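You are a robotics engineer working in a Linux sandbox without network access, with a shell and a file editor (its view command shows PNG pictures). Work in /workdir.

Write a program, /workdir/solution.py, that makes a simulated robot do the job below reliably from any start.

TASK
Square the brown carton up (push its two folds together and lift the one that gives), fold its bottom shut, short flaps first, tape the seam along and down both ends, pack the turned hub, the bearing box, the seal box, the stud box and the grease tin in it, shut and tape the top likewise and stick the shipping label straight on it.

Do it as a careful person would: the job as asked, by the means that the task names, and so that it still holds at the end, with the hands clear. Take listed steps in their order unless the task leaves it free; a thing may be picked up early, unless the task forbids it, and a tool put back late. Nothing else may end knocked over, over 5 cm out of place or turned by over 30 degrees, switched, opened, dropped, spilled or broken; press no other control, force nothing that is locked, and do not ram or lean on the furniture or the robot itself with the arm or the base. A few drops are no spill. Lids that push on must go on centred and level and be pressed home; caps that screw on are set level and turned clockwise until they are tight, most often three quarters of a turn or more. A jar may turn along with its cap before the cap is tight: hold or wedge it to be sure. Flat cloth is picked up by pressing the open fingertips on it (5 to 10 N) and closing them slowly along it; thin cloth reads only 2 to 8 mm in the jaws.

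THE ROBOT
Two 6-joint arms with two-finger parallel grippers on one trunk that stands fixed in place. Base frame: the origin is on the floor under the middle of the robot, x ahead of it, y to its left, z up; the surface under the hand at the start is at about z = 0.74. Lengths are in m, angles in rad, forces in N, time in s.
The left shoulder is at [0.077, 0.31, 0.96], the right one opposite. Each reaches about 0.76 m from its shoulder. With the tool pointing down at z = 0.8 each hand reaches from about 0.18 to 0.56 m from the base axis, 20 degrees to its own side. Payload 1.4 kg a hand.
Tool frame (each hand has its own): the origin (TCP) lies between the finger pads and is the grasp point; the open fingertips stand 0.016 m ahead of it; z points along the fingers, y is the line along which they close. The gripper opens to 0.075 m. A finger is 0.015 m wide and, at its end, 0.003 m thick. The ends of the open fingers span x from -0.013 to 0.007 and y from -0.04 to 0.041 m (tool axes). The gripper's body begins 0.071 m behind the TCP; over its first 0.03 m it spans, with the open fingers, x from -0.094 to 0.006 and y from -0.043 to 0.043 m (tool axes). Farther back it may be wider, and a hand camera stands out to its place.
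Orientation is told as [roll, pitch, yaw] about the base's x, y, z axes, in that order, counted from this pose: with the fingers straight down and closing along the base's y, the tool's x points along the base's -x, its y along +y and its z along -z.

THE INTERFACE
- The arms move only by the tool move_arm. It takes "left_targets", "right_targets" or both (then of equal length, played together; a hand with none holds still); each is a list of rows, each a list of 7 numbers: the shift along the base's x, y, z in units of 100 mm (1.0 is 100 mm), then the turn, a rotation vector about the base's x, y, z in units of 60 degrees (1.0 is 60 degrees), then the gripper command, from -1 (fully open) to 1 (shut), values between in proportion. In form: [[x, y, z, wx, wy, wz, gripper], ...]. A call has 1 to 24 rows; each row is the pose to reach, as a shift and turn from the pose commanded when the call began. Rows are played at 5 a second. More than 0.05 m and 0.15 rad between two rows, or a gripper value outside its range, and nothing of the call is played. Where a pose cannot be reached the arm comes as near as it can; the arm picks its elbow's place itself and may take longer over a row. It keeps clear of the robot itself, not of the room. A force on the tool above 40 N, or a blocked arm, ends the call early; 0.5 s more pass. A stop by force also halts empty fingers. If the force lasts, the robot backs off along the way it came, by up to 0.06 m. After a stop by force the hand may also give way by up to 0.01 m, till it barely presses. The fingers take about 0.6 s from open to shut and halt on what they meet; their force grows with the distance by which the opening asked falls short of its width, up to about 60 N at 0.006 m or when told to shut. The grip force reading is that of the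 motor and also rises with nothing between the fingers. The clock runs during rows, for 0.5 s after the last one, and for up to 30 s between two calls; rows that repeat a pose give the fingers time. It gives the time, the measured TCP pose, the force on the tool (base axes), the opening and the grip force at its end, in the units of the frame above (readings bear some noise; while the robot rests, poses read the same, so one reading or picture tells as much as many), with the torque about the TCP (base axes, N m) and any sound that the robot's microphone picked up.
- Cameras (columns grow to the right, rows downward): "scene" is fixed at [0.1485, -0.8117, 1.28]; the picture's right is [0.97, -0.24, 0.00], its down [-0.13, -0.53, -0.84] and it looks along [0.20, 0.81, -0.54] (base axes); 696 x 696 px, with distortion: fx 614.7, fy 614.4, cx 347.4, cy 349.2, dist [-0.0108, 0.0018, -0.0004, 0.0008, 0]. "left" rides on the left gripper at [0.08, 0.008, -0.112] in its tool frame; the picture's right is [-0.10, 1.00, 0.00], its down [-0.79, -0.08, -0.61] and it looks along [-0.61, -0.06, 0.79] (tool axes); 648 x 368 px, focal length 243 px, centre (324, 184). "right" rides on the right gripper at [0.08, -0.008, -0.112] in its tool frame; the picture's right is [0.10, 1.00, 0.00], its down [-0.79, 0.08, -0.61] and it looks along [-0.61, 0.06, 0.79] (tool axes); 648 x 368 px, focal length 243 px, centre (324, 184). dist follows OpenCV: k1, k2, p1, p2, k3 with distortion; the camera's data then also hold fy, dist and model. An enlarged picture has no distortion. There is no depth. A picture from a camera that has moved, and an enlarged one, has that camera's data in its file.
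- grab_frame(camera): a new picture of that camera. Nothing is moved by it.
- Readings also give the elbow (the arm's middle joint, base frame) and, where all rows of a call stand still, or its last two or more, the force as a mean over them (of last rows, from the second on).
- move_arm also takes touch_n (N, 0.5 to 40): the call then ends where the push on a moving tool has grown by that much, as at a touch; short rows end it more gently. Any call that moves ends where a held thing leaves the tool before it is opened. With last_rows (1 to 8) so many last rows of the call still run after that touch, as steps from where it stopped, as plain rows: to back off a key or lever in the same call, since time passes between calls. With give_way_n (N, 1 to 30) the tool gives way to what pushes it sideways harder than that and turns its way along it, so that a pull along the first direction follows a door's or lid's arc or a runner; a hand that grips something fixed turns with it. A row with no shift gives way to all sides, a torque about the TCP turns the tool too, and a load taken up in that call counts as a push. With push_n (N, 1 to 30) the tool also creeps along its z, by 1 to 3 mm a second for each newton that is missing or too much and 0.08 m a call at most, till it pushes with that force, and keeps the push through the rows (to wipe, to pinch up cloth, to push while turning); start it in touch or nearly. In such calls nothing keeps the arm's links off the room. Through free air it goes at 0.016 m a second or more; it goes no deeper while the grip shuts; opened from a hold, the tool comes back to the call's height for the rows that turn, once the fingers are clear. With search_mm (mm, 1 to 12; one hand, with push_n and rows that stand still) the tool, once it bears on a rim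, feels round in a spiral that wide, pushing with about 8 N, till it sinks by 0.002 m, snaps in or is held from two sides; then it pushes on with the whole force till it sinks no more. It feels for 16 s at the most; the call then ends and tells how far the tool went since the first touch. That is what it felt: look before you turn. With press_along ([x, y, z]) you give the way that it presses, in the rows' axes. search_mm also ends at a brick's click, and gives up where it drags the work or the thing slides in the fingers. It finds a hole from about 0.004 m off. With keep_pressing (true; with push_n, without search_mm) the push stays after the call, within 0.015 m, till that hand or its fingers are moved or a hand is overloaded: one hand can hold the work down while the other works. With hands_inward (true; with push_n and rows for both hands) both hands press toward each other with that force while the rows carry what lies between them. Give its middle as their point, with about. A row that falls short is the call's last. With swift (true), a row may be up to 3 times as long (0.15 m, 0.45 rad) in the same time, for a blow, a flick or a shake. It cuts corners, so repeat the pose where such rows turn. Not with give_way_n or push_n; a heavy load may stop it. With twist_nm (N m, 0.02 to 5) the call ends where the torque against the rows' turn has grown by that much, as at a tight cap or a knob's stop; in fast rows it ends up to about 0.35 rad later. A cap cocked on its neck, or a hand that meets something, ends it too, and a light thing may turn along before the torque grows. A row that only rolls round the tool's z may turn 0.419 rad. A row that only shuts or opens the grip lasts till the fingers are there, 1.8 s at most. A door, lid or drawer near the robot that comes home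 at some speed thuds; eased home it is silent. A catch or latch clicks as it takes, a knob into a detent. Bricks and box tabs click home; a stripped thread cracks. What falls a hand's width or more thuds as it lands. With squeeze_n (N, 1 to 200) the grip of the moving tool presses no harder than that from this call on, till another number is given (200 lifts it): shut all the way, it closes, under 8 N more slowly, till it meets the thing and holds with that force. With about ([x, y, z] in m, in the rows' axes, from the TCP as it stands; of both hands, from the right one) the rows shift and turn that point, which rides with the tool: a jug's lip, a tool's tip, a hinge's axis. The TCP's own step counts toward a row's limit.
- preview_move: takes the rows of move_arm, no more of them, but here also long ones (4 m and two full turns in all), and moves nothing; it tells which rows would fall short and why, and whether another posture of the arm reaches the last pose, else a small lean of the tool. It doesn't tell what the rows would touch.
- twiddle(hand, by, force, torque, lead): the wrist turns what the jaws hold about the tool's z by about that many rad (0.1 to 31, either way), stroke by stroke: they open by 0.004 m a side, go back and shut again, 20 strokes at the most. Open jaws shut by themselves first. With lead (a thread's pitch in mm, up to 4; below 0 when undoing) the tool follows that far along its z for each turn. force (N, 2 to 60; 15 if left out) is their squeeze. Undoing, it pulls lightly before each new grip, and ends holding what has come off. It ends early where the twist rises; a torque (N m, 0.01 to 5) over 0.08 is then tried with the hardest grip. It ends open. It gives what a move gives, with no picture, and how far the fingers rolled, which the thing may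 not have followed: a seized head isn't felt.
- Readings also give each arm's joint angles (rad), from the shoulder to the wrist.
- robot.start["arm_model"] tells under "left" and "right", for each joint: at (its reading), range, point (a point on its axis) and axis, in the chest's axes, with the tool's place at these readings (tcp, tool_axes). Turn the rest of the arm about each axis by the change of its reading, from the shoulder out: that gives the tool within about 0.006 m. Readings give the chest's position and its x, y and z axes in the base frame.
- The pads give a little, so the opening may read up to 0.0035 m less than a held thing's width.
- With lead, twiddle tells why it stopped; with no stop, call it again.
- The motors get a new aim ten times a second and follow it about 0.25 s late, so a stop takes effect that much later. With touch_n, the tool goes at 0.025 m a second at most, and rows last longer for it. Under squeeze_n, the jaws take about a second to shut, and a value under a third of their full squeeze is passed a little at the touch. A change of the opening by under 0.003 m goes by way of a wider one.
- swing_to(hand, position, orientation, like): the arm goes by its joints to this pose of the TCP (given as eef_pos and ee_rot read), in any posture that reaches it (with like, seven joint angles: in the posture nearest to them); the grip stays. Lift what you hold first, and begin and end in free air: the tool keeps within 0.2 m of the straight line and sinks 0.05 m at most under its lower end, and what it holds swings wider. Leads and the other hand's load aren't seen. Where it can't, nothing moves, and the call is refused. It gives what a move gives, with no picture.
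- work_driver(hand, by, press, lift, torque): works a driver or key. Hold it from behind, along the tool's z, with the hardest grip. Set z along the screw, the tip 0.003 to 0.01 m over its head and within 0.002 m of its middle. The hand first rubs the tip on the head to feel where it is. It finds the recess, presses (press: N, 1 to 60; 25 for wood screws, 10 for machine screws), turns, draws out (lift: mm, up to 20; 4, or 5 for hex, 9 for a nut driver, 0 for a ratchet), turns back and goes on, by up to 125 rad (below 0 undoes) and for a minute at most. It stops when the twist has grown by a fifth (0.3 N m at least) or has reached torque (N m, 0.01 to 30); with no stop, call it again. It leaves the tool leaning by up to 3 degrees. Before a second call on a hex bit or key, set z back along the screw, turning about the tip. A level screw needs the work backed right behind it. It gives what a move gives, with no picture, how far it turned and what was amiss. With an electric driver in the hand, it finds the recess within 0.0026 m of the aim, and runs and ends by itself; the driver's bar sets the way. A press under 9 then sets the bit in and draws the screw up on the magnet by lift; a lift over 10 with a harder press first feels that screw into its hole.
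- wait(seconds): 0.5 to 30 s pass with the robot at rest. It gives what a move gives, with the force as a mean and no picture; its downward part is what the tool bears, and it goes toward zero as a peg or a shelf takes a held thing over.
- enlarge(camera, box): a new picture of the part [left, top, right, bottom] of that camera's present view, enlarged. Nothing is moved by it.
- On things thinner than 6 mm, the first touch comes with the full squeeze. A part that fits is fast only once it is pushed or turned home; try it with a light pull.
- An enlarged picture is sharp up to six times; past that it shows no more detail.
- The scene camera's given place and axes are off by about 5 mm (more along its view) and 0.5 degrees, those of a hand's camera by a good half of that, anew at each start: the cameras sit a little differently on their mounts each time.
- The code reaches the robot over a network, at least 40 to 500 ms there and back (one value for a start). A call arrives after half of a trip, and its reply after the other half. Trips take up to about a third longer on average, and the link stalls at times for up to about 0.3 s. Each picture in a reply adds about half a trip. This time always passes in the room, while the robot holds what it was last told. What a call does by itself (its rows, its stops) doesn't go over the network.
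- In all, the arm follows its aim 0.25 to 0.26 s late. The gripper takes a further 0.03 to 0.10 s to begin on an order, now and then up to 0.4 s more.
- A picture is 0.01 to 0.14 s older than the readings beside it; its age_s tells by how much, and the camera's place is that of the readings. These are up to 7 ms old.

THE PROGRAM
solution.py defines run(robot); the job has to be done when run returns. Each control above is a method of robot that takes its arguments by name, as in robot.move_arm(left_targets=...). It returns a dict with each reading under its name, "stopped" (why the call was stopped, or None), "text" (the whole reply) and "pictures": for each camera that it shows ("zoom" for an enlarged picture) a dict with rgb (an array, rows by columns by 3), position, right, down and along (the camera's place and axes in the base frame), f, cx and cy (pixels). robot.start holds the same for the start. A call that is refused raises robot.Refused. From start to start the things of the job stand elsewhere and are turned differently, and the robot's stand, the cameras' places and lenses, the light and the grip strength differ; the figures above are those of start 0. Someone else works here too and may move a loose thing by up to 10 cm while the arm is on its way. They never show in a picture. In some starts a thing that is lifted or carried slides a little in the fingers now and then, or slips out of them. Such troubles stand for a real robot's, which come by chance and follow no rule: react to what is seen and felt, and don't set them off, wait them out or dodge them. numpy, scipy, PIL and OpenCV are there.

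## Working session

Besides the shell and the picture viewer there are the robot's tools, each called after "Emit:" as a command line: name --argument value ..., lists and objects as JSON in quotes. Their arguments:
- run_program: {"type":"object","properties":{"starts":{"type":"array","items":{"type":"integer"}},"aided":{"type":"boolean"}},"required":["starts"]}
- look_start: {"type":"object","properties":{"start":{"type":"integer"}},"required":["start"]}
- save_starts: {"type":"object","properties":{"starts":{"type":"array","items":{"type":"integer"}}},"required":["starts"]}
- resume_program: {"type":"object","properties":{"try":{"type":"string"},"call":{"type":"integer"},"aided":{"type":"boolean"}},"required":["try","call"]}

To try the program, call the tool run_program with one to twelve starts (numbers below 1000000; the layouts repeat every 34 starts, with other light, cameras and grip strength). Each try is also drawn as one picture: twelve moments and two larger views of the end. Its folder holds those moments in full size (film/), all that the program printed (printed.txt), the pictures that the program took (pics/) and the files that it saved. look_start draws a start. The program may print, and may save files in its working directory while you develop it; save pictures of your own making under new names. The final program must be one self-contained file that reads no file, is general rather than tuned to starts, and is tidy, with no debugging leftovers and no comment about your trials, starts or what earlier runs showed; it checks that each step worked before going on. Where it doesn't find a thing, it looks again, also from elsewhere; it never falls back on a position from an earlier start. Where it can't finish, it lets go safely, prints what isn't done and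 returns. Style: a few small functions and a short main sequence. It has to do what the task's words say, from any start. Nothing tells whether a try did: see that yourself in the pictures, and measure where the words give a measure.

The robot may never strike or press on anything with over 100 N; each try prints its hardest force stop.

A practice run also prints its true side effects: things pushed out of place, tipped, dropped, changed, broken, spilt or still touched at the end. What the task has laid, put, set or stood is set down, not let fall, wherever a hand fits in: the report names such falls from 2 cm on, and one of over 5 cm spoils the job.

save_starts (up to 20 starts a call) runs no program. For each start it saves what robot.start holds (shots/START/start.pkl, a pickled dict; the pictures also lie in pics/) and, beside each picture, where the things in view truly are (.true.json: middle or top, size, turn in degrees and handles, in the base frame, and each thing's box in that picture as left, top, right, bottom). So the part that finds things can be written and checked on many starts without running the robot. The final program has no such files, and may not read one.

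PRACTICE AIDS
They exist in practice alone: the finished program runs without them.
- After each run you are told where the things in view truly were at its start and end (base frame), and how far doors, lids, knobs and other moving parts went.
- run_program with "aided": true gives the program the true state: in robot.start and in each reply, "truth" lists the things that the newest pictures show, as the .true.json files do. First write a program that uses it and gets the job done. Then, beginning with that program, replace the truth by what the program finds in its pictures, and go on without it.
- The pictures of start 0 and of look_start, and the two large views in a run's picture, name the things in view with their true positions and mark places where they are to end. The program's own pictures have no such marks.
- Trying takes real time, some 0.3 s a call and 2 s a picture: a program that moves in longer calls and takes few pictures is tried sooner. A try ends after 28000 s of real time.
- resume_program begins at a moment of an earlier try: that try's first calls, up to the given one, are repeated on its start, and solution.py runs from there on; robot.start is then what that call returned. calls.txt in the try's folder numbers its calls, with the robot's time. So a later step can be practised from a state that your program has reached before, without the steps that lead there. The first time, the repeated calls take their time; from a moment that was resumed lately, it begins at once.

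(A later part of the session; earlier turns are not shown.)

Emit:
run_program --starts '[272,274,276,303,288,289,290,293,294,299,282,284]' --aided true

```text
start 272: the program ran to its end; ended at 1216 s after 838 calls; force stops 0; side effects: none; picture: runs/072_start272/film.png
truly, at the start (base frame, m): brown carton middle [0.311, -0.149, 0.742], turned -84.0 degrees; turned hub middle [0.426, 0.008, 0.755], turned 162.0 degrees; brown carton inside top [0.272, -0.153, 0.818], turned -84.0 degrees; bearing box middle [0.262, 0.051, 0.75], turned 85.0 degrees; seal box middle [0.43, 0.104, 0.751], turned -66.0 degrees; stud box middle [0.301, 0.24, 0.754], turned -14.0 degrees; grease tin middle [0.476, 0.254, 0.753], turned 0.0 degrees; shipping label middle [0.532, 0.104, 0.815], turned -76.0 degrees; brown carton left wall middle [0.308, -0.119, 0.748], turned to 2.0 degrees (shut 90.0, open 0.0); brown carton left top flap middle [0.388, -0.111, 0.748], turned to 0.0 degrees (shut 90.0, open 0.0); brown carton left bottom flap middle [0.229, -0.128, 0.748], turned to 0.0 degrees (shut 90.0, open 0.0); brown carton front top flap middle [0.395, -0.141, 0.742], turned to 0.0 degrees (shut 90.0, open 0.0); brown carton front bottom flap middle [0.228, -0.158, 0.742], turned to 0.0 degrees (shut 90.0, open 0.0); brown carton back wall middle [0.327, -0.298, 0.751], turned to 178.0 degrees (shut 90.0, open 0.0); brown carton back top flap middle [0.41, -0.29, 0.751], turned to 0.0 degrees (shut 90.0, open 0.0); brown carton back bottom flap middle [0.243, -0.307, 0.751], turned to 0.0 degrees (shut 90.0, open 0.0)
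truly, at the end (base frame, m): brown carton middle [0.474, -0.139, 0.787], turned -50.0 degrees; shipping label middle [0.441, -0.168, 0.835], turned -140.0 degrees; brown carton back top flap middle [0.386, -0.215, 0.833], turned to 90.0 degrees (shut 90.0, open 0.0); brown carton right top flap middle [0.459, -0.242, 0.829], turned to 90.0 degrees (shut 90.0, open 0.0); brown carton back wall middle [0.357, -0.239, 0.787], turned to 90.9 degrees (shut 90.0, open 0.0); brown carton right wall middle [0.484, -0.271, 0.787], turned to 89.1 degrees (shut 90.0, open 0.0); brown carton front top flap middle [0.444, -0.163, 0.833], turned to 90.3 degrees (shut 90.0, open 0.0); brown carton left top flap middle [0.372, -0.136, 0.829], turned to 90.0 degrees (shut 90.0, open 0.0); red tape gun middle [0.44, -0.523, 0.769], turned -1.0 degrees; brown carton back bottom flap middle [0.386, -0.215, 0.742], turned to 90.0 degrees (shut 90.0, open 0.0); brown carton left wall middle [0.347, -0.107, 0.787], turned to 89.1 degrees (shut 90.0, open 0.0); carton leaflet middle [0.654, -0.192, 0.873], turned -91.0 degrees; label feeder middle [0.564, 0.112, 0.777], turned -76.0 degrees
truly, parts that move: brown carton left wall turns from 90 (shut) to 0 (open) degrees: 2 at the start, 2 to 91.4 on the way, 89.1 at the end; brown carton left top flap turns from 90 (shut) to 0 (open) degrees: 0 at the start, -71.7 to 141.3 on the way, 90 at the end; brown carton left bottom flap turns from 90 (shut) to 0 (open) degrees: 0 at the start, 0 to 152.9 on the way, 89.7 at the end; brown carton front top flap turns from 90 (shut) to 0 (open) degrees: 0 at the start, -0.6 to 90.3 on the way, 90.3 at the end; brown carton front bottom flap turns from 90 (shut) to 0 (open) degrees: 0 at the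 start, -1 to 90.4 on the way, 90 at the end; brown carton back wall turns from 90 (shut) to 0 (open) degrees: 178 at the start, 45 to 178 on the way, 90.9 at the end; brown carton back top flap turns from 90 (shut) to 0 (open) degrees: 0 at the start, 0 to 90.3 on the way, 90 at the end; brown carton back bottom flap turns from 90 (shut) to 0 (open) degrees: 0 at the start, -1.1 to 90.4 on the way, 90 at the end

start 274: the program ran to its end; ended at 1540 s after 908 calls; force stops 0; side effects: none; picture: runs/072_start274/film.png
truly, at the start (base frame, m): brown carton middle [0.491, -0.215, 0.742], turned -77.0 degrees; turned hub middle [0.625, 0.142, 0.755], turned -119.0 degrees; brown carton inside top [0.452, -0.224, 0.818], turned -77.0 degrees; bearing box middle [0.466, -0.032, 0.75], turned 54.0 degrees; seal box middle [0.521, 0.149, 0.751], turned -75.0 degrees; stud box middle [0.546, 0.028, 0.754], turned 88.0 degrees; grease tin middle [0.431, 0.195, 0.753], turned 161.0 degrees; shipping label middle [0.627, 0.012, 0.815], turned -91.0 degrees; brown carton left bottom flap middle [0.406, -0.204, 0.748], turned to 0.0 degrees (shut 90.0, open 0.0); brown carton front bottom flap middle [0.409, -0.234, 0.742], turned to 0.0 degrees (shut 90.0, open 0.0); brown carton left wall middle [0.484, -0.186, 0.748], turned to 2.0 degrees (shut 90.0, open 0.0); brown carton back bottom flap middle [0.443, -0.38, 0.751], turned to 0.0 degrees (shut 90.0, open 0.0); brown carton left top flap middle [0.562, -0.168, 0.748], turned to 0.0 degrees (shut 90.0, open 0.0); brown carton right bottom flap middle [0.454, -0.409, 0.744], turned to -0.0 degrees (shut 90.0, open 0.0); brown carton back wall middle [0.525, -0.361, 0.751], turned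 to 178.0 degrees (shut 90.0, open 0.0); brown carton front top flap middle [0.573, -0.196, 0.742], turned to 0.0 degrees (shut 90.0, open 0.0)
truly, at the end (base frame, m): brown carton middle [0.572, -0.154, 0.787], turned -77.0 degrees; bearing box middle [0.519, -0.241, 0.757], turned 13.0 degrees; stud box middle [0.533, -0.168, 0.761], turned -77.0 degrees; grease tin middle [0.505, -0.002, 0.753], turned -159.0 degrees; shipping label middle [0.627, 0.012, 0.815], turned -91.0 degrees; brown carton back top flap middle [0.424, -0.194, 0.871], turned to 0.3 degrees (shut 90.0, open 0.0); brown carton right top flap middle [0.53, -0.305, 0.855], turned to -46.7 degrees (shut 90.0, open 0.0); brown carton back wall middle [0.424, -0.194, 0.787], turned to 91.8 degrees (shut 90.0, open 0.0); brown carton right wall middle [0.523, -0.278, 0.787], turned to 88.2 degrees (shut 90.0, open 0.0); brown carton front top flap middle [0.572, -0.154, 0.871], turned to 0.5 degrees (shut 90.0, open 0.0); brown carton right bottom flap middle [0.513, -0.241, 0.745], turned to 89.7 degrees (shut 90.0, open 0.0); brown carton back bottom flap middle [0.461, -0.185, 0.742], turned to 90.0 degrees (shut 90.0, open 0.0); brown carton left top flap middle [0.467, -0.049, 0.861], turned to -34.0 degrees (shut 90.0, open 0.0); brown carton left wall middle [0.473, -0.07, 0.787], turned to 88.2 degrees (shut 90.0, open 0.0); red tape gun middle [0.462, -0.673, 0.769], turned 19.0 degrees
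truly, parts that move: brown carton left bottom flap turns from 90 (shut) to 0 (open) degrees: 0 at the start, 0 to 145.2 on the way, 89.7 at the end; brown carton front bottom flap turns from 90 (shut) to 0 (open) degrees: 0 at the start, -0.1 to 90.3 on the way, 90 at the end; brown carton left wall turns from 90 (shut) to 0 (open) degrees: 2 at the start, 2 to 118.8 on the way, 88.2 at the end; brown carton back bottom flap turns from 90 (shut) to 0 (open) degrees: 0 at the start, 0 to 90.3 on the way, 90 at the end; brown carton left top flap turns from 90 (shut) to 0 (open) degrees: 0 at the start, -67.1 to 1.6 on the way, -34 at the end; brown carton right bottom flap turns from 90 (shut) to 0 (open) degrees: -0 at the start, -0 to 148.5 on the way, 89.7 at the end; brown carton back wall turns from 90 (shut) to 0 (open) degrees: 178 at the start, 45 to 178 on the way, 91.8 at the end; brown carton front top flap turns from 90 (shut) to 0 (open) degrees: 0 at the start, -0.5 to 1.7 on the way, 0.5 at the end
FAIL pack Stuck('could not pack the grease tin')

start 276: the program ran to its end; ended at 293 s after 178 calls; force stops 2, the hardest at 40 N; side effects: none; picture: runs/072_start276/film.png
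truly, at the start (base frame, m): brown carton middle [0.474, -0.267, 0.742], turned -86.0 degrees; turned hub middle [0.462, 0.017, 0.755], turned -90.0 degrees; brown carton inside top [0.434, -0.27, 0.818], turned -86.0 degrees; bearing box middle [0.426, -0.063, 0.75], turned 42.0 degrees; seal box middle [0.343, 0.053, 0.751], turned -98.0 degrees; stud box middle [0.619, -0.265, 0.754], turned -87.0 degrees; grease tin middle [0.55, 0.071, 0.753], turned -83.0 degrees; shipping label middle [0.541, -0.052, 0.815], turned -90.0 degrees; brown carton left bottom flap middle [0.392, -0.243, 0.748], turned to 0.0 degrees (shut 90.0, open 0.0); brown carton front bottom flap middle [0.39, -0.274, 0.742], turned to 0.0 degrees (shut 90.0, open 0.0); brown carton left wall middle [0.472, -0.237, 0.748], turned to 2.0 degrees (shut 90.0, open 0.0); brown carton back bottom flap middle [0.401, -0.423, 0.751], turned to 0.0 degrees (shut 90.0, open 0.0); brown carton right bottom flap middle [0.408, -0.453, 0.744], turned to -0.0 degrees (shut 90.0, open 0.0); brown carton back wall middle [0.485, -0.417, 0.751], turned to 178.0 degrees (shut 90.0, open 0.0); brown carton left top flap middle [0.551, -0.231, 0.748], turned to 0.0 degrees (shut 90.0, open 0.0); brown carton front top flap middle [0.557, -0.261, 0.742], turned to 0.0 degrees (shut 90.0, open 0.0)
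truly, at the end (base frame, m): brown carton middle [0.474, -0.267, 0.742], turned -86.0 degrees; turned hub middle [0.437, 0.198, 0.755], turned -40.0 degrees; brown carton inside top [0.434, -0.27, 0.818], turned -86.0 degrees; bearing box middle [0.356, 0.2, 0.75], turned 91.0 degrees; seal box middle [0.343, 0.053, 0.751], turned -98.0 degrees; stud box middle [0.666, -0.498, 0.754], turned -86.0 degrees; grease tin middle [0.55, 0.071, 0.753], turned -83.0 degrees; shipping label middle [0.541, -0.052, 0.815], turned -90.0 degrees; brown carton back bottom flap middle [0.401, -0.423, 0.751], turned to 0.0 degrees (shut 90.0, open 0.0); brown carton front bottom flap middle [0.39, -0.274, 0.742], turned to 0.0 degrees (shut 90.0, open 0.0); brown carton right bottom flap middle [0.408, -0.453, 0.744], turned to -0.0 degrees (shut 90.0, open 0.0); brown carton left bottom flap middle [0.392, -0.243, 0.748], turned to 0.0 degrees (shut 90.0, open 0.0); brown carton back wall middle [0.485, -0.417, 0.751], turned to 178.0 degrees (shut 90.0, open 0.0); brown carton right wall middle [0.487, -0.447, 0.744], turned to 2.0 degrees (shut 90.0, open 0.0); brown carton left wall middle [0.472, -0.237, 0.748], turned to 2.0 degrees (shut 90.0, open 0.0); brown carton back top flap middle [0.569, -0.411, 0.751], turned to 0.0 degrees (shut 90.0, open 0.0)
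truly, parts that move: brown carton left bottom flap turns from 90 (shut) to 0 (open) degrees: 0 at the start, 0 to 0 on the way, 0 at the end; brown carton front bottom flap turns from 90 (shut) to 0 (open) degrees: 0 at the start, 0 to 0 on the way, 0 at the end; brown carton left wall turns from 90 (shut) to 0 (open) degrees: 2 at the start, 2 to 2 on the way, 2 at the end; brown carton back bottom flap turns from 90 (shut) to 0 (open) degrees: 0 at the start, 0 to 0 on the way, 0 at the end; brown carton right bottom flap turns from 90 (shut) to 0 (open) degrees: -0 at the start, -0 to -0 on the way, -0 at the end; brown carton back wall turns from 90 (shut) to 0 (open) degrees: 178 at the start, 178 to 178 on the way, 178 at the end; brown carton left top flap turns from 90 (shut) to 0 (open) degrees: 0 at the start, 0 to 0 on the way, 0 at the end; brown carton front top flap turns from 90 (shut) to 0 (open) degrees: 0 at the start, 0 to 0 on the way, 0 at the end
FAIL room Stuck('could not move the stud box aside')

start 303: the program ran to its end; ended at 1371 s after 954 calls; force stops 0; side effects: none; picture: runs/072_start303/film.png
truly, at the start (base frame, m): brown carton middle [0.421, -0.127, 0.742], turned -75.0 degrees; turned hub middle [0.629, -0.131, 0.755], turned 160.0 degrees; brown carton inside top [0.383, -0.137, 0.818], turned -75.0 degrees; bearing box middle [0.367, 0.075, 0.75], turned 17.0 degrees; seal box middle [0.372, 0.24, 0.751], turned -57.0 degrees; stud box middle [0.472, 0.111, 0.754], turned -169.0 degrees; grease tin middle [0.461, 0.258, 0.753], turned -8.0 degrees; shipping label middle [0.609, 0.15, 0.815], turned -95.0 degrees; brown carton left bottom flap middle [0.336, -0.118, 0.748], turned to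 0.0 degrees (shut 90.0, open 0.0); brown carton front bottom flap middle [0.34, -0.149, 0.742], turned to 0.0 degrees (shut 90.0, open 0.0); brown carton left wall middle [0.413, -0.098, 0.748], turned to 2.0 degrees (shut 90.0, open 0.0); brown carton back bottom flap middle [0.378, -0.294, 0.751], turned to 0.0 degrees (shut 90.0, open 0.0); brown carton right bottom flap middle [0.389, -0.322, 0.744], turned to -0.0 degrees (shut 90.0, open 0.0); brown carton back wall middle [0.459, -0.272, 0.751], turned to 178.0 degrees (shut 90.0, open 0.0); brown carton left top flap middle [0.491, -0.078, 0.748], turned to 0.0 degrees (shut 90.0, open 0.0); brown carton right wall middle [0.467, -0.302, 0.744], turned to 2.0 degrees (shut 90.0, open 0.0)
truly, at the end (base frame, m): brown carton middle [0.517, -0.139, 0.787], turned -43.0 degrees; shipping label middle [0.489, -0.171, 0.835], turned -133.0 degrees; brown carton back top flap middle [0.441, -0.225, 0.833], turned to 90.0 degrees (shut 90.0, open 0.0); brown carton back wall middle [0.415, -0.253, 0.787], turned to 91.5 degrees (shut 90.0, open 0.0); brown carton right top flap middle [0.515, -0.244, 0.829], turned to 90.0 degrees (shut 90.0, open 0.0); brown carton left top flap middle [0.417, -0.148, 0.829], turned to 90.0 degrees (shut 90.0, open 0.0); brown carton front top flap middle [0.491, -0.167, 0.833], turned to 90.3 degrees (shut 90.0, open 0.0); brown carton right wall middle [0.544, -0.269, 0.787], turned to 88.5 degrees (shut 90.0, open 0.0); brown carton back bottom flap middle [0.441, -0.225, 0.742], turned to 90.0 degrees (shut 90.0, open 0.0); red tape gun middle [0.51, -0.464, 0.769], turned 10.0 degrees; brown carton left wall middle [0.388, -0.123, 0.787], turned to 88.5 degrees (shut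 90.0, open 0.0); label feeder middle [0.642, 0.147, 0.777], turned -95.0 degrees
truly, parts that move: brown carton left bottom flap turns from 90 (shut) to 0 (open) degrees: 0 at the start, 0 to 152.9 on the way, 89.7 at the end; brown carton front bottom flap turns from 90 (shut) to 0 (open) degrees: 0 at the start, -0.1 to 90.3 on the way, 90 at the end; brown carton left wall turns from 90 (shut) to 0 (open) degrees: 2 at the start, 2 to 95.5 on the way, 88.5 at the end; brown carton back bottom flap turns from 90 (shut) to 0 (open) degrees: 0 at the start, 0 to 90.3 on the way, 90 at the end; brown carton right bottom flap turns from 90 (shut) to 0 (open) degrees: -0 at the start, -0 to 148.9 on the way, 89.7 at the end; brown carton back wall turns from 90 (shut) to 0 (open) degrees: 178 at the start, 45 to 178 on the way, 91.5 at the end; brown carton left top flap turns from 90 (shut) to 0 (open) degrees: 0 at the start, -74.3 to 141.3 on the way, 90 at the end; brown carton right wall turns from 90 (shut) to 0 (open) degrees: 2 at the start, 2 to 135 on the way, 88.5 at the end

start 288: the program ran to its end; ended at 1373 s after 895 calls; force stops 0; side effects: none; picture: runs/072_start288/film.png
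truly, at the start (base frame, m): brown carton middle [0.334, -0.207, 0.742], turned -96.0 degrees; turned hub middle [0.271, 0.147, 0.755], turned 102.0 degrees; brown carton inside top [0.295, -0.203, 0.818], turned -96.0 degrees; bearing box middle [0.281, 0.067, 0.75], turned 176.0 degrees; seal box middle [0.406, 0.213, 0.751], turned 108.0 degrees; stud box middle [0.384, 0.005, 0.754], turned -124.0 degrees; grease tin middle [0.292, 0.25, 0.753], turned 143.0 degrees; shipping label middle [0.517, 0.152, 0.815], turned -102.0 degrees; brown carton left bottom flap middle [0.258, -0.169, 0.748], turned to 0.0 degrees (shut 90.0, open 0.0); brown carton left wall middle [0.337, -0.177, 0.748], turned to 2.0 degrees (shut 90.0, open 0.0); brown carton front bottom flap middle [0.251, -0.198, 0.742], turned to 0.0 degrees (shut 90.0, open 0.0); brown carton left top flap middle [0.417, -0.184, 0.748], turned to 0.0 degrees (shut 90.0, open 0.0); brown carton front top flap middle [0.418, -0.215, 0.742], turned to 0.0 degrees (shut 90.0, open 0.0); label feeder middle [0.55, 0.145, 0.777], turned -102.0 degrees; brown carton back wall middle [0.32, -0.356, 0.751], turned to 178.0 degrees (shut 90.0, open 0.0); brown carton back bottom flap middle [0.236, -0.347, 0.751], turned to 0.0 degrees (shut 90.0, open 0.0)
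truly, at the end (base frame, m): brown carton middle [0.474, -0.147, 0.787], turned -51.0 degrees; shipping label middle [0.445, -0.171, 0.835], turned -140.0 degrees; brown carton back top flap middle [0.387, -0.223, 0.833], turned to 90.1 degrees (shut 90.0, open 0.0); brown carton right top flap middle [0.459, -0.251, 0.829], turned to 90.0 degrees (shut 90.0, open 0.0); brown carton back wall middle [0.358, -0.247, 0.787], turned to 91.5 degrees (shut 90.0, open 0.0); brown carton right wall middle [0.484, -0.28, 0.787], turned to 88.5 degrees (shut 90.0, open 0.0); brown carton front top flap middle [0.445, -0.171, 0.833], turned to 90.3 degrees (shut 90.0, open 0.0); brown carton left top flap middle [0.373, -0.144, 0.829], turned to 90.0 degrees (shut 90.0, open 0.0); brown carton back bottom flap middle [0.387, -0.223, 0.742], turned to 90.0 degrees (shut 90.0, open 0.0); brown carton right bottom flap middle [0.459, -0.251, 0.745], turned to 89.7 degrees (shut 90.0, open 0.0); brown carton left wall middle [0.348, -0.115, 0.787], turned to 88.5 degrees (shut 90.0, open 0.0); label feeder middle [0.549, 0.145, 0.777], turned -102.0 degrees; red tape gun middle [0.671, -0.486, 0.769], turned 154.0 degrees
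truly, parts that move: brown carton left bottom flap turns from 90 (shut) to 0 (open) degrees: 0 at the start, 0 to 153.5 on the way, 89.7 at the end; brown carton left wall turns from 90 (shut) to 0 (open) degrees: 2 at the start, 2 to 135 on the way, 88.5 at the end; brown carton front bottom flap turns from 90 (shut) to 0 (open) degrees: 0 at the start, -0.1 to 90.4 on the way, 90 at the end; brown carton left top flap turns from 90 (shut) to 0 (open) degrees: 0 at the start, -79 to 141.2 on the way, 90 at the end; brown carton front top flap turns from 90 (shut) to 0 (open) degrees: 0 at the start, 0 to 90.3 on the way, 90.3 at the end; brown carton back wall turns from 90 (shut) to 0 (open) degrees: 178 at the start, 45 to 178 on the way, 91.5 at the end; brown carton back bottom flap turns from 90 (shut) to 0 (open) degrees: 0 at the start, 0 to 90.4 on the way, 90 at the end; brown carton right wall turns from 90 (shut) to 0 (open) degrees: 2 at the start, 2 to 135 on the way, 88.5 at the end
FAIL home Stuck('the tape gun is out of reach')

start 289: the program ran to its end; ended at 1258 s after 849 calls; force stops 0; side effects: none; picture: runs/072_start289/film.png
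truly, at the start (base frame, m): brown carton middle [0.494, -0.157, 0.742], turned -92.0 degrees; turned hub middle [0.69, 0.173, 0.755], turned 29.0 degrees; brown carton inside top [0.454, -0.155, 0.818], turned -92.0 degrees; bearing box middle [0.426, 0.066, 0.75], turned -96.0 degrees; seal box middle [0.515, 0.319, 0.751], turned 35.0 degrees; stud box middle [0.525, 0.075, 0.754], turned -68.0 degrees; grease tin middle [0.572, 0.223, 0.753], turned 22.0 degrees; shipping label middle [0.664, 0.057, 0.815], turned -102.0 degrees; brown carton front bottom flap middle [0.41, -0.154, 0.742], turned to 0.0 degrees (shut 90.0, open 0.0); brown carton left bottom flap middle [0.415, -0.124, 0.748], turned to 0.0 degrees (shut 90.0, open 0.0); brown carton back bottom flap middle [0.404, -0.303, 0.751], turned to 0.0 degrees (shut 90.0, open 0.0); brown carton left wall middle [0.495, -0.127, 0.748], turned to 2.0 degrees (shut 90.0, open 0.0); brown carton right bottom flap middle [0.407, -0.334, 0.744], turned to -0.0 degrees (shut 90.0, open 0.0); brown carton back wall middle [0.488, -0.307, 0.751], turned to 178.0 degrees (shut 90.0, open 0.0); brown carton right wall middle [0.487, -0.337, 0.744], turned to 2.0 degrees (shut 90.0, open 0.0); brown carton left top flap middle [0.575, -0.13, 0.748], turned to 0.0 degrees (shut 90.0, open 0.0)
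truly, at the end (base frame, m): brown carton middle [0.543, -0.103, 0.787], turned -46.0 degrees; shipping label middle [0.511, -0.132, 0.835], turned -136.0 degrees; brown carton back top flap middle [0.461, -0.185, 0.833], turned to 89.9 degrees (shut 90.0, open 0.0); brown carton back wall middle [0.434, -0.211, 0.787], turned to 91.4 degrees (shut 90.0, open 0.0); brown carton right top flap middle [0.535, -0.207, 0.829], turned to 90.0 degrees (shut 90.0, open 0.0); brown carton left top flap middle [0.441, -0.107, 0.829], turned to 90.0 degrees (shut 90.0, open 0.0); brown carton right wall middle [0.562, -0.235, 0.787], turned to 88.6 degrees (shut 90.0, open 0.0); brown carton front top flap middle [0.515, -0.129, 0.833], turned to 90.3 degrees (shut 90.0, open 0.0); brown carton back bottom flap middle [0.461, -0.185, 0.742], turned to 90.0 degrees (shut 90.0, open 0.0); brown carton left wall middle [0.414, -0.08, 0.787], turned to 88.6 degrees (shut 90.0, open 0.0); red tape gun middle [0.584, -0.523, 0.769], turned 19.0 degrees
truly, parts that move: brown carton front bottom flap turns from 90 (shut) to 0 (open) degrees: 0 at the start, -0.8 to 90.3 on the way, 90 at the end; brown carton left bottom flap turns from 90 (shut) to 0 (open) degrees: 0 at the start, 0 to 144.6 on the way, 89.7 at the end; brown carton back bottom flap turns from 90 (shut) to 0 (open) degrees: 0 at the start, 0 to 90.3 on the way, 90 at the end; brown carton left wall turns from 90 (shut) to 0 (open) degrees: 2 at the start, 2 to 135 on the way, 88.6 at the end; brown carton right bottom flap turns from 90 (shut) to 0 (open) degrees: -0 at the start, -0 to 147.8 on the way, 89.7 at the end; brown carton back wall turns from 90 (shut) to 0 (open) degrees: 178 at the start, 45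 to 178 on the way, 91.4 at the end; brown carton right wall turns from 90 (shut) to 0 (open) degrees: 2 at the start, 2 to 135 on the way, 88.6 at the end; brown carton left top flap turns from 90 (shut) to 0 (open) degrees: 0 at the start, -79.5 to 141.3 on the way, 90 at the end

start 290: the program ran to its end; ended at 1990 s after 1065 calls; force stops 0; side effects: none; picture: runs/072_start290/film.png
truly, at the start (base frame, m): brown carton middle [0.445, -0.283, 0.742], turned -91.0 degrees; turned hub middle [0.355, 0.15, 0.755], turned 4.0 degrees; brown carton inside top [0.405, -0.283, 0.818], turned -91.0 degrees; bearing box middle [0.372, -0.126, 0.75], turned -40.0 degrees; seal box middle [0.487, -0.094, 0.751], turned -146.0 degrees; stud box middle [0.546, 0.077, 0.754], turned 35.0 degrees; grease tin middle [0.43, 0.089, 0.753], turned -5.0 degrees; shipping label middle [0.618, -0.04, 0.815], turned -90.0 degrees; brown carton left bottom flap middle [0.365, -0.252, 0.748], turned to 0.0 degrees (shut 90.0, open 0.0); brown carton front bottom flap middle [0.361, -0.283, 0.742], turned to 0.0 degrees (shut 90.0, open 0.0); brown carton left wall middle [0.445, -0.253, 0.748], turned to 2.0 degrees (shut 90.0, open 0.0); brown carton back bottom flap middle [0.359, -0.432, 0.751], turned to 0.0 degrees (shut 90.0, open 0.0); brown carton left top flap middle [0.525, -0.254, 0.748], turned to 0.0 degrees (shut 90.0, open 0.0); brown carton front top flap middle [0.529, -0.284, 0.742], turned to 0.0 degrees (shut 90.0, open 0.0); brown carton back wall middle [0.443, -0.433, 0.751], turned to 178.0 degrees (shut 90.0, open 0.0); brown carton right bottom flap middle [0.363, -0.463, 0.744], turned to -0.0 degrees (shut 90.0, open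 0.0)
truly, at the end (base frame, m): brown carton middle [0.535, -0.123, 0.787], turned -44.0 degrees; shipping label middle [0.505, -0.152, 0.836], turned -134.0 degrees; brown carton back top flap middle [0.456, -0.207, 0.833], turned to 89.8 degrees (shut 90.0, open 0.0); brown carton back wall middle [0.429, -0.234, 0.787], turned to 91.2 degrees (shut 90.0, open 0.0); brown carton right top flap middle [0.531, -0.227, 0.829], turned to 90.0 degrees (shut 90.0, open 0.0); brown carton left top flap middle [0.433, -0.13, 0.829], turned to 90.0 degrees (shut 90.0, open 0.0); brown carton front top flap middle [0.508, -0.15, 0.833], turned to 90.3 degrees (shut 90.0, open 0.0); brown carton right wall middle [0.558, -0.253, 0.787], turned to 88.8 degrees (shut 90.0, open 0.0); brown carton back bottom flap middle [0.456, -0.207, 0.742], turned to 90.0 degrees (shut 90.0, open 0.0); brown carton left wall middle [0.406, -0.104, 0.787], turned to 88.8 degrees (shut 90.0, open 0.0); red tape gun middle [0.532, -0.669, 0.769], turned 10.0 degrees
truly, parts that move: brown carton left bottom flap turns from 90 (shut) to 0 (open) degrees: 0 at the start, -0.3 to 151.5 on the way, 89.7 at the end; brown carton front bottom flap turns from 90 (shut) to 0 (open) degrees: 0 at the start, -0.3 to 90.4 on the way, 90 at the end; brown carton left wall turns from 90 (shut) to 0 (open) degrees: 2 at the start, 2 to 133.1 on the way, 88.8 at the end; brown carton back bottom flap turns from 90 (shut) to 0 (open) degrees: 0 at the start, 0 to 90.4 on the way, 90 at the end; brown carton left top flap turns from 90 (shut) to 0 (open) degrees: 0 at the start, -54.3 to 141.2 on the way, 90 at the end; brown carton front top flap turns from 90 (shut) to 0 (open) degrees: 0 at the start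, -0.2 to 90.3 on the way, 90.3 at the end; brown carton back wall turns from 90 (shut) to 0 (open) degrees: 178 at the start, 45.6 to 178 on the way, 91.2 at the end; brown carton right bottom flap turns from 90 (shut) to 0 (open) degrees: -0 at the start, -0 to 148 on the way, 89.7 at the end

start 293: the program ran to its end; ended at 495 s after 279 calls; force stops 0; side effects: none; picture: runs/072_start293/film.png
truly, at the start (base frame, m): brown carton middle [0.407, -0.202, 0.742], turned -76.0 degrees; turned hub middle [0.374, -0.011, 0.755], turned -5.0 degrees; brown carton inside top [0.369, -0.211, 0.818], turned -76.0 degrees; bearing box middle [0.269, -0.052, 0.75], turned 72.0 degrees; seal box middle [0.356, 0.095, 0.751], turned 14.0 degrees; stud box middle [0.496, 0.227, 0.754], turned 43.0 degrees; grease tin middle [0.358, 0.172, 0.753], turned -173.0 degrees; shipping label middle [0.471, 0.008, 0.815], turned -88.0 degrees; brown carton left bottom flap middle [0.323, -0.192, 0.748], turned to 0.0 degrees (shut 90.0, open 0.0); brown carton front bottom flap middle [0.326, -0.222, 0.742], turned to 0.0 degrees (shut 90.0, open 0.0); brown carton left wall middle [0.4, -0.173, 0.748], turned to 2.0 degrees (shut 90.0, open 0.0); brown carton back bottom flap middle [0.361, -0.368, 0.751], turned to 0.0 degrees (shut 90.0, open 0.0); brown carton back wall middle [0.443, -0.348, 0.751], turned to 178.0 degrees (shut 90.0, open 0.0); brown carton right bottom flap middle [0.372, -0.396, 0.744], turned to -0.0 degrees (shut 90.0, open 0.0); brown carton right wall middle [0.45, -0.377, 0.744], turned to 2.0 degrees (shut 90.0, open 0.0); brown carton left top flap middle [0.478, -0.154, 0.748], turned to 0.0 degrees (shut 90.0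, open 0.0)
truly, at the end (base frame, m): brown carton middle [0.416, -0.266, 0.742], turned -112.0 degrees; turned hub middle [0.3, 0.25, 0.755], turned 144.0 degrees; brown carton inside top [0.379, -0.252, 0.818], turned -112.0 degrees; bearing box middle [0.396, 0.251, 0.75], turned 179.0 degrees; seal box middle [0.356, 0.095, 0.751], turned 14.0 degrees; stud box middle [0.496, 0.227, 0.754], turned 43.0 degrees; grease tin middle [0.358, 0.172, 0.753], turned -173.0 degrees; shipping label middle [0.471, 0.008, 0.815], turned -88.0 degrees; brown carton back wall middle [0.361, -0.406, 0.751], turned to 178.0 degrees (shut 90.0, open 0.0); brown carton back bottom flap middle [0.283, -0.375, 0.751], turned to 0.0 degrees (shut 90.0, open 0.0); brown carton right wall middle [0.349, -0.434, 0.744], turned to 2.0 degrees (shut 90.0, open 0.0); brown carton right bottom flap middle [0.275, -0.404, 0.744], turned to 0.0 degrees (shut 90.0, open 0.0); brown carton back top flap middle [0.438, -0.437, 0.751], turned to 0.0 degrees (shut 90.0, open 0.0); brown carton right top flap middle [0.424, -0.463, 0.744], turned to 0.0 degrees (shut 90.0, open 0.0); brown carton front bottom flap middle [0.338, -0.235, 0.742], turned to 0.1 degrees (shut 90.0, open 0.0); brown carton left wall middle [0.427, -0.238, 0.748], turned to 2.0 degrees (shut 90.0, open 0.0)
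truly, parts that move: brown carton left bottom flap turns from 90 (shut) to 0 (open) degrees: 0 at the start, 0 to 0.3 on the way, 0.2 at the end; brown carton front bottom flap turns from 90 (shut) to 0 (open) degrees: 0 at the start, 0 to 0.1 on the way, 0.1 at the end; brown carton left wall turns from 90 (shut) to 0 (open) degrees: 2 at the start, 2 to 2 on the way, 2 at the end; brown carton back bottom flap turns from 90 (shut) to 0 (open) degrees: 0 at the start, 0 to 0 on the way, 0 at the end; brown carton back wall turns from 90 (shut) to 0 (open) degrees: 178 at the start, 178 to 178 on the way, 178 at the end; brown carton right bottom flap turns from 90 (shut) to 0 (open) degrees: -0 at the start, -0 to -0 on the way, 0 at the end; brown carton right wall turns from 90 (shut) to 0 (open) degrees: 2 at the start, 2 to 2 on the way, 2 at the end; brown carton left top flap turns from 90 (shut) to 0 (open) degrees: 0 at the start, 0 to 0 on the way, 0 at the end
FAIL square Stuck('could not square the carton up')

start 294: the program ran to its end; ended at 464 s after 315 calls; force stops 0; side effects: kit carton back bottom is still touched; kit carton right bottom is still touched; picture: runs/072_start294/film.png
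truly, at the start (base frame, m): brown carton middle [0.48, -0.3, 0.742], turned -101.0 degrees; turned hub middle [0.488, 0.021, 0.755], turned 80.0 degrees; brown carton inside top [0.441, -0.292, 0.818], turned -101.0 degrees; bearing box middle [0.382, -0.009, 0.75], turned 71.0 degrees; seal box middle [0.405, 0.1, 0.751], turned -3.0 degrees; stud box middle [0.429, -0.116, 0.754], turned -43.0 degrees; grease tin middle [0.621, 0.025, 0.753], turned 108.0 degrees; shipping label middle [0.612, -0.092, 0.815], turned -88.0 degrees; brown carton left bottom flap middle [0.407, -0.255, 0.748], turned to 0.0 degrees (shut 90.0, open 0.0); brown carton front bottom flap middle [0.398, -0.284, 0.742], turned to 0.0 degrees (shut 90.0, open 0.0); brown carton left wall middle [0.486, -0.27, 0.748], turned to 2.0 degrees (shut 90.0, open 0.0); brown carton back bottom flap middle [0.369, -0.431, 0.751], turned to 0.0 degrees (shut 90.0, open 0.0); brown carton right bottom flap middle [0.367, -0.461, 0.744], turned to -0.0 degrees (shut 90.0, open 0.0); brown carton back wall middle [0.451, -0.447, 0.751], turned to 178.0 degrees (shut 90.0, open 0.0); brown carton left top flap middle [0.564, -0.286, 0.748], turned to 0.0 degrees (shut 90.0, open 0.0); brown carton right wall middle [0.445, -0.477, 0.744], turned to 2.0 degrees (shut 90.0, open 0.0)
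truly, at the end (base frame, m): brown carton middle [0.313, -0.251, 0.74], turned -91.0 degrees; turned hub middle [0.493, 0.115, 0.755], turned 90.0 degrees; bearing box middle [0.377, 0.194, 0.75], turned 90.0 degrees; seal box middle [0.405, 0.1, 0.751], turned -3.0 degrees; stud box middle [0.47, 0.195, 0.754], turned 1.0 degrees; grease tin middle [0.621, 0.025, 0.753], turned 108.0 degrees; shipping label middle [0.612, -0.092, 0.815], turned -88.0 degrees; brown carton back top flap middle [0.354, -0.266, 0.909], turned to -0.3 degrees (shut 90.0, open 0.0); brown carton back wall middle [0.274, -0.265, 0.888], turned to 95.4 degrees (shut 90.0, open 0.0); brown carton right top flap middle [0.369, -0.366, 0.834], turned to 0.1 degrees (shut 90.0, open 0.0); brown carton right wall middle [0.292, -0.365, 0.813], turned to 84.6 degrees (shut 90.0, open 0.0); brown carton back bottom flap middle [0.192, -0.264, 0.867], turned to -1.0 degrees (shut 90.0, open 0.0); brown carton right bottom flap middle [0.215, -0.364, 0.793], turned to 0.0 degrees (shut 90.0, open 0.0); brown carton left top flap middle [0.371, -0.158, 0.834], turned to 8.4 degrees (shut 90.0, open 0.0); brown carton front top flap middle [0.394, -0.252, 0.762], turned to 0.9 degrees (shut 90.0, open 0.0); brown carton left wall middle [0.294, -0.151, 0.814], turned to 84.6 degrees (shut 90.0, open 0.0)
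truly, parts that move: brown carton left bottom flap turns from 90 (shut) to 0 (open) degrees: 0 at the start, 0 to 5.7 on the way, 1.4 at the end; brown carton front bottom flap turns from 90 (shut) to 0 (open) degrees: 0 at the start, -0.7 to 1.2 on the way, 0.7 at the end; brown carton left wall turns from 90 (shut) to 0 (open) degrees: 2 at the start, 2 to 135 on the way, 84.6 at the end; brown carton back bottom flap turns from 90 (shut) to 0 (open) degrees: 0 at the start, -1.2 to 0 on the way, -1 at the end; brown carton right bottom flap turns from 90 (shut) to 0 (open) degrees: -0 at the start, -0 to -0 on the way, 0 at the end; brown carton back wall turns from 90 (shut) to 0 (open) degrees: 178 at the start, 45 to 178 on the way, 95.4 at the end; brown carton left top flap turns from 90 (shut) to 0 (open) degrees: 0 at the start, 0 to 22.3 on the way, 8.4 at the end; brown carton right wall turns from 90 (shut) to 0 (open) degrees: 2 at the start, 2 to 135 on the way, 84.6 at the end
FAIL stand Stuck('the carton is not to be seen')

start 299: the program ran to its end; ended at 1960 s after 1054 calls; force stops 0; side effects: none; picture: runs/072_start299/film.png
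truly, at the start (base frame, m): brown carton middle [0.478, -0.26, 0.742], turned -78.0 degrees; turned hub middle [0.436, -0.049, 0.755], turned 110.0 degrees; brown carton inside top [0.44, -0.268, 0.818], turned -78.0 degrees; bearing box middle [0.35, 0.037, 0.75], turned -173.0 degrees; seal box middle [0.434, 0.06, 0.751], turned 173.0 degrees; stud box middle [0.426, 0.148, 0.754], turned 38.0 degrees; grease tin middle [0.303, 0.185, 0.753], turned -146.0 degrees; shipping label middle [0.613, 0.017, 0.815], turned -71.0 degrees; brown carton left bottom flap middle [0.394, -0.248, 0.748], turned to 0.0 degrees (shut 90.0, open 0.0); brown carton front bottom flap middle [0.397, -0.278, 0.742], turned to 0.0 degrees (shut 90.0, open 0.0); brown carton left wall middle [0.472, -0.231, 0.748], turned to 2.0 degrees (shut 90.0, open 0.0); brown carton back bottom flap middle [0.429, -0.424, 0.751], turned to 0.0 degrees (shut 90.0, open 0.0); brown carton right bottom flap middle [0.439, -0.453, 0.744], turned to -0.0 degrees (shut 90.0, open 0.0); brown carton back wall middle [0.51, -0.406, 0.751], turned to 178.0 degrees (shut 90.0, open 0.0); brown carton left top flap middle [0.55, -0.213, 0.748], turned to 0.0 degrees (shut 90.0, open 0.0); brown carton front top flap middle [0.56, -0.242, 0.742], turned to 0.0 degrees (shut 90.0, open 0.0)
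truly, at the end (base frame, m): brown carton middle [0.475, -0.145, 0.787], turned -52.0 degrees; shipping label middle [0.443, -0.171, 0.836], turned -141.0 degrees; brown carton back top flap middle [0.386, -0.218, 0.833], turned to 89.9 degrees (shut 90.0, open 0.0); brown carton right top flap middle [0.457, -0.248, 0.829], turned to 90.0 degrees (shut 90.0, open 0.0); brown carton back wall middle [0.356, -0.242, 0.787], turned to 91.7 degrees (shut 90.0, open 0.0); brown carton right wall middle [0.481, -0.278, 0.787], turned to 88.3 degrees (shut 90.0, open 0.0); brown carton front top flap middle [0.445, -0.168, 0.833], turned to 90.3 degrees (shut 90.0, open 0.0); brown carton left top flap middle [0.374, -0.138, 0.829], turned to 90.0 degrees (shut 90.0, open 0.0); brown carton left wall middle [0.35, -0.109, 0.787], turned to 88.3 degrees (shut 90.0, open 0.0); red tape gun middle [0.465, -0.605, 0.769], turned 5.0 degrees
truly, parts that move: brown carton left bottom flap turns from 90 (shut) to 0 (open) degrees: 0 at the start, -1.1 to 152.8 on the way, 89.7 at the end; brown carton front bottom flap turns from 90 (shut) to 0 (open) degrees: 0 at the start, -0.1 to 90.4 on the way, 90 at the end; brown carton left wall turns from 90 (shut) to 0 (open) degrees: 2 at the start, 2 to 117.3 on the way, 88.3 at the end; brown carton back bottom flap turns from 90 (shut) to 0 (open) degrees: 0 at the start, -1.2 to 90.3 on the way, 90 at the end; brown carton right bottom flap turns from 90 (shut) to 0 (open) degrees: -0 at the start, -0 to 149.2 on the way, 89.7 at the end; brown carton back wall turns from 90 (shut) to 0 (open) degrees: 178 at the start, 45 to 178 on the way, 91.7 at the end; brown carton left top flap turns from 90 (shut) to 0 (open) degrees: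 0 at the start, -82 to 141.3 on the way, 90 at the end; brown carton front top flap turns from 90 (shut) to 0 (open) degrees: 0 at the start, -0.2 to 90.3 on the way, 90.3 at the end

start 282: the program ran to its end; ended at 1284 s after 866 calls; force stops 0; side effects: none; picture: runs/072_start282/film.png
truly, at the start (base frame, m): brown carton middle [0.52, -0.295, 0.742], turned -108.0 degrees; turned hub middle [0.431, -0.128, 0.755], turned 46.0 degrees; brown carton inside top [0.483, -0.283, 0.818], turned -108.0 degrees; bearing box middle [0.511, -0.004, 0.75], turned 3.0 degrees; seal box middle [0.642, 0.101, 0.751], turned 90.0 degrees; stud box middle [0.462, 0.141, 0.754], turned -56.0 degrees; grease tin middle [0.408, 0.018, 0.753], turned -117.0 degrees; shipping label middle [0.643, -0.04, 0.815], turned -99.0 degrees; brown carton left bottom flap middle [0.454, -0.242, 0.748], turned to 0.0 degrees (shut 90.0, open 0.0); brown carton front bottom flap middle [0.44, -0.269, 0.742], turned to 0.0 degrees (shut 90.0, open 0.0); brown carton back bottom flap middle [0.394, -0.412, 0.751], turned to 0.0 degrees (shut 90.0, open 0.0); brown carton left wall middle [0.53, -0.267, 0.748], turned to 2.0 degrees (shut 90.0, open 0.0); brown carton right bottom flap middle [0.388, -0.441, 0.744], turned to -0.0 degrees (shut 90.0, open 0.0); brown carton back wall middle [0.473, -0.438, 0.751], turned to 178.0 degrees (shut 90.0, open 0.0); brown carton right wall middle [0.464, -0.466, 0.744], turned to 2.0 degrees (shut 90.0, open 0.0); brown carton left top flap middle [0.605, -0.292, 0.748], turned to 0.0 degrees (shut 90.0, open 0.0)
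truly, at the end (base frame, m): brown carton middle [0.517, -0.133, 0.787], turned -45.0 degrees; shipping label middle [0.485, -0.162, 0.836], turned -135.0 degrees; brown carton back top flap middle [0.437, -0.217, 0.833], turned to 89.9 degrees (shut 90.0, open 0.0); brown carton back wall middle [0.41, -0.244, 0.787], turned to 91.5 degrees (shut 90.0, open 0.0); brown carton right top flap middle [0.511, -0.238, 0.829], turned to 90.0 degrees (shut 90.0, open 0.0); brown carton left top flap middle [0.416, -0.139, 0.829], turned to 90.0 degrees (shut 90.0, open 0.0); brown carton front top flap middle [0.49, -0.16, 0.833], turned to 90.3 degrees (shut 90.0, open 0.0); brown carton right wall middle [0.539, -0.264, 0.787], turned to 88.5 degrees (shut 90.0, open 0.0); brown carton left wall middle [0.388, -0.113, 0.787], turned to 88.5 degrees (shut 90.0, open 0.0)
truly, parts that move: brown carton left bottom flap turns from 90 (shut) to 0 (open) degrees: 0 at the start, 0 to 152.6 on the way, 89.7 at the end; brown carton front bottom flap turns from 90 (shut) to 0 (open) degrees: 0 at the start, -0.1 to 90.3 on the way, 90 at the end; brown carton back bottom flap turns from 90 (shut) to 0 (open) degrees: 0 at the start, -0.9 to 90.3 on the way, 90 at the end; brown carton left wall turns from 90 (shut) to 0 (open) degrees: 2 at the start, 2 to 95.7 on the way, 88.5 at the end; brown carton right bottom flap turns from 90 (shut) to 0 (open) degrees: -0 at the start, -1.4 to 148.1 on the way, 89.7 at the end; brown carton back wall turns from 90 (shut) to 0 (open) degrees: 178 at the start, 45 to 178 on the way, 91.5 at the end; brown carton right wall turns from 90 (shut) to 0 (open) degrees: 2 at the start, 2 to 135 on the way, 88.5 at the end; brown carton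 left top flap turns from 90 (shut) to 0 (open) degrees: 0 at the start, -73.2 to 141.3 on the way, 90 at the end

start 284: the program ran to its end; ended at 1385 s after 996 calls; force stops 1, the hardest at 40 N; side effects: none; picture: runs/072_start284/film.png
truly, at the start (base frame, m): turned hub middle [0.307, -0.131, 0.755], turned -141.0 degrees; brown carton inside top [0.387, -0.292, 0.818], turned -79.0 degrees; bearing box middle [0.398, -0.075, 0.75], turned 68.0 degrees; seal box middle [0.445, 0.143, 0.751], turned -122.0 degrees; stud box middle [0.485, 0.016, 0.754], turned -58.0 degrees; grease tin middle [0.347, 0.207, 0.753], turned -39.0 degrees; shipping label middle [0.599, -0.008, 0.815], turned -81.0 degrees; brown carton left bottom flap middle [0.341, -0.27, 0.748], turned to 0.0 degrees (shut 90.0, open 0.0); brown carton left wall middle [0.42, -0.255, 0.748], turned to 2.0 degrees (shut 90.0, open 0.0); brown carton front bottom flap middle [0.343, -0.301, 0.742], turned to 0.0 degrees (shut 90.0, open 0.0); brown carton left top flap middle [0.498, -0.239, 0.748], turned to 0.0 degrees (shut 90.0, open 0.0); brown carton front top flap middle [0.508, -0.268, 0.742], turned to 0.0 degrees (shut 90.0, open 0.0); brown carton back bottom flap middle [0.372, -0.448, 0.751], turned to 0.0 degrees (shut 90.0, open 0.0); brown carton back wall middle [0.455, -0.431, 0.751], turned to 178.0 degrees (shut 90.0, open 0.0); brown carton right bottom flap middle [0.382, -0.476, 0.744], turned to -0.0 degrees (shut 90.0, open 0.0); brown carton right wall middle [0.461, -0.461, 0.744], turned to 2.0 degrees (shut 90.0, open 0.0)
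truly, at the end (base frame, m): brown carton middle [0.492, -0.179, 0.787], turned -85.0 degrees; turned hub middle [0.387, -0.191, 0.758], turned 132.0 degrees; bearing box middle [0.426, -0.264, 0.757], turned 6.0 degrees; seal box middle [0.411, -0.111, 0.758], turned -86.0 degrees; stud box middle [0.449, -0.186, 0.761], turned -85.0 degrees; grease tin middle [0.338, 0.015, 0.764], turned 37.0 degrees; shipping label middle [0.599, -0.008, 0.815], turned -81.0 degrees; brown carton right top flap middle [0.427, -0.321, 0.856], turned to -44.5 degrees (shut 90.0, open 0.0); brown carton back top flap middle [0.339, -0.195, 0.871], turned to 0.0 degrees (shut 90.0, open 0.0); brown carton right wall middle [0.424, -0.294, 0.787], turned to 88.5 degrees (shut 90.0, open 0.0); brown carton front top flap middle [0.491, -0.179, 0.871], turned to 1.1 degrees (shut 90.0, open 0.0); brown carton back wall middle [0.339, -0.195, 0.787], turned to 91.5 degrees (shut 90.0, open 0.0); brown carton right bottom flap middle [0.42, -0.256, 0.746], turned to 89.8 degrees (shut 90.0, open 0.0); brown carton back bottom flap middle [0.377, -0.192, 0.742], turned to 90.0 degrees (shut 90.0, open 0.0); brown carton left top flap middle [0.405, -0.063, 0.863], turned to -28.6 degrees (shut 90.0, open 0.0); brown carton front bottom flap middle [0.454, -0.182, 0.742], turned to 90.1 degrees (shut 90.0, open 0.0)
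truly, parts that move: brown carton left bottom flap turns from 90 (shut) to 0 (open) degrees: 0 at the start, 0 to 152.1 on the way, 89.8 at the end; brown carton left wall turns from 90 (shut) to 0 (open) degrees: 2 at the start, 2 to 99.8 on the way, 88.5 at the end; brown carton front bottom flap turns from 90 (shut) to 0 (open) degrees: 0 at the start, -1.5 to 90.4 on the way, 90.1 at the end; brown carton left top flap turns from 90 (shut) to 0 (open) degrees: 0 at the start, -57.3 to 3.1 on the way, -28.6 at the end; brown carton front top flap turns from 90 (shut) to 0 (open) degrees: 0 at the start, -0.3 to 2.5 on the way, 1.1 at the end; brown carton back bottom flap turns from 90 (shut) to 0 (open) degrees: 0 at the start, -1.5 to 90.4 on the way, 90 at the end; brown carton back wall turns from 90 (shut) to 0 (open) degrees: 178 at the start, 45 to 178 on the way, 91.5 at the end; brown carton right bottom flap turns from 90 (shut) to 0 (open) degrees: -0 at the start, -0 to 149.7 on the way, 89.8 at the end
FAIL pack Stuck('could not pack the grease tin')
```

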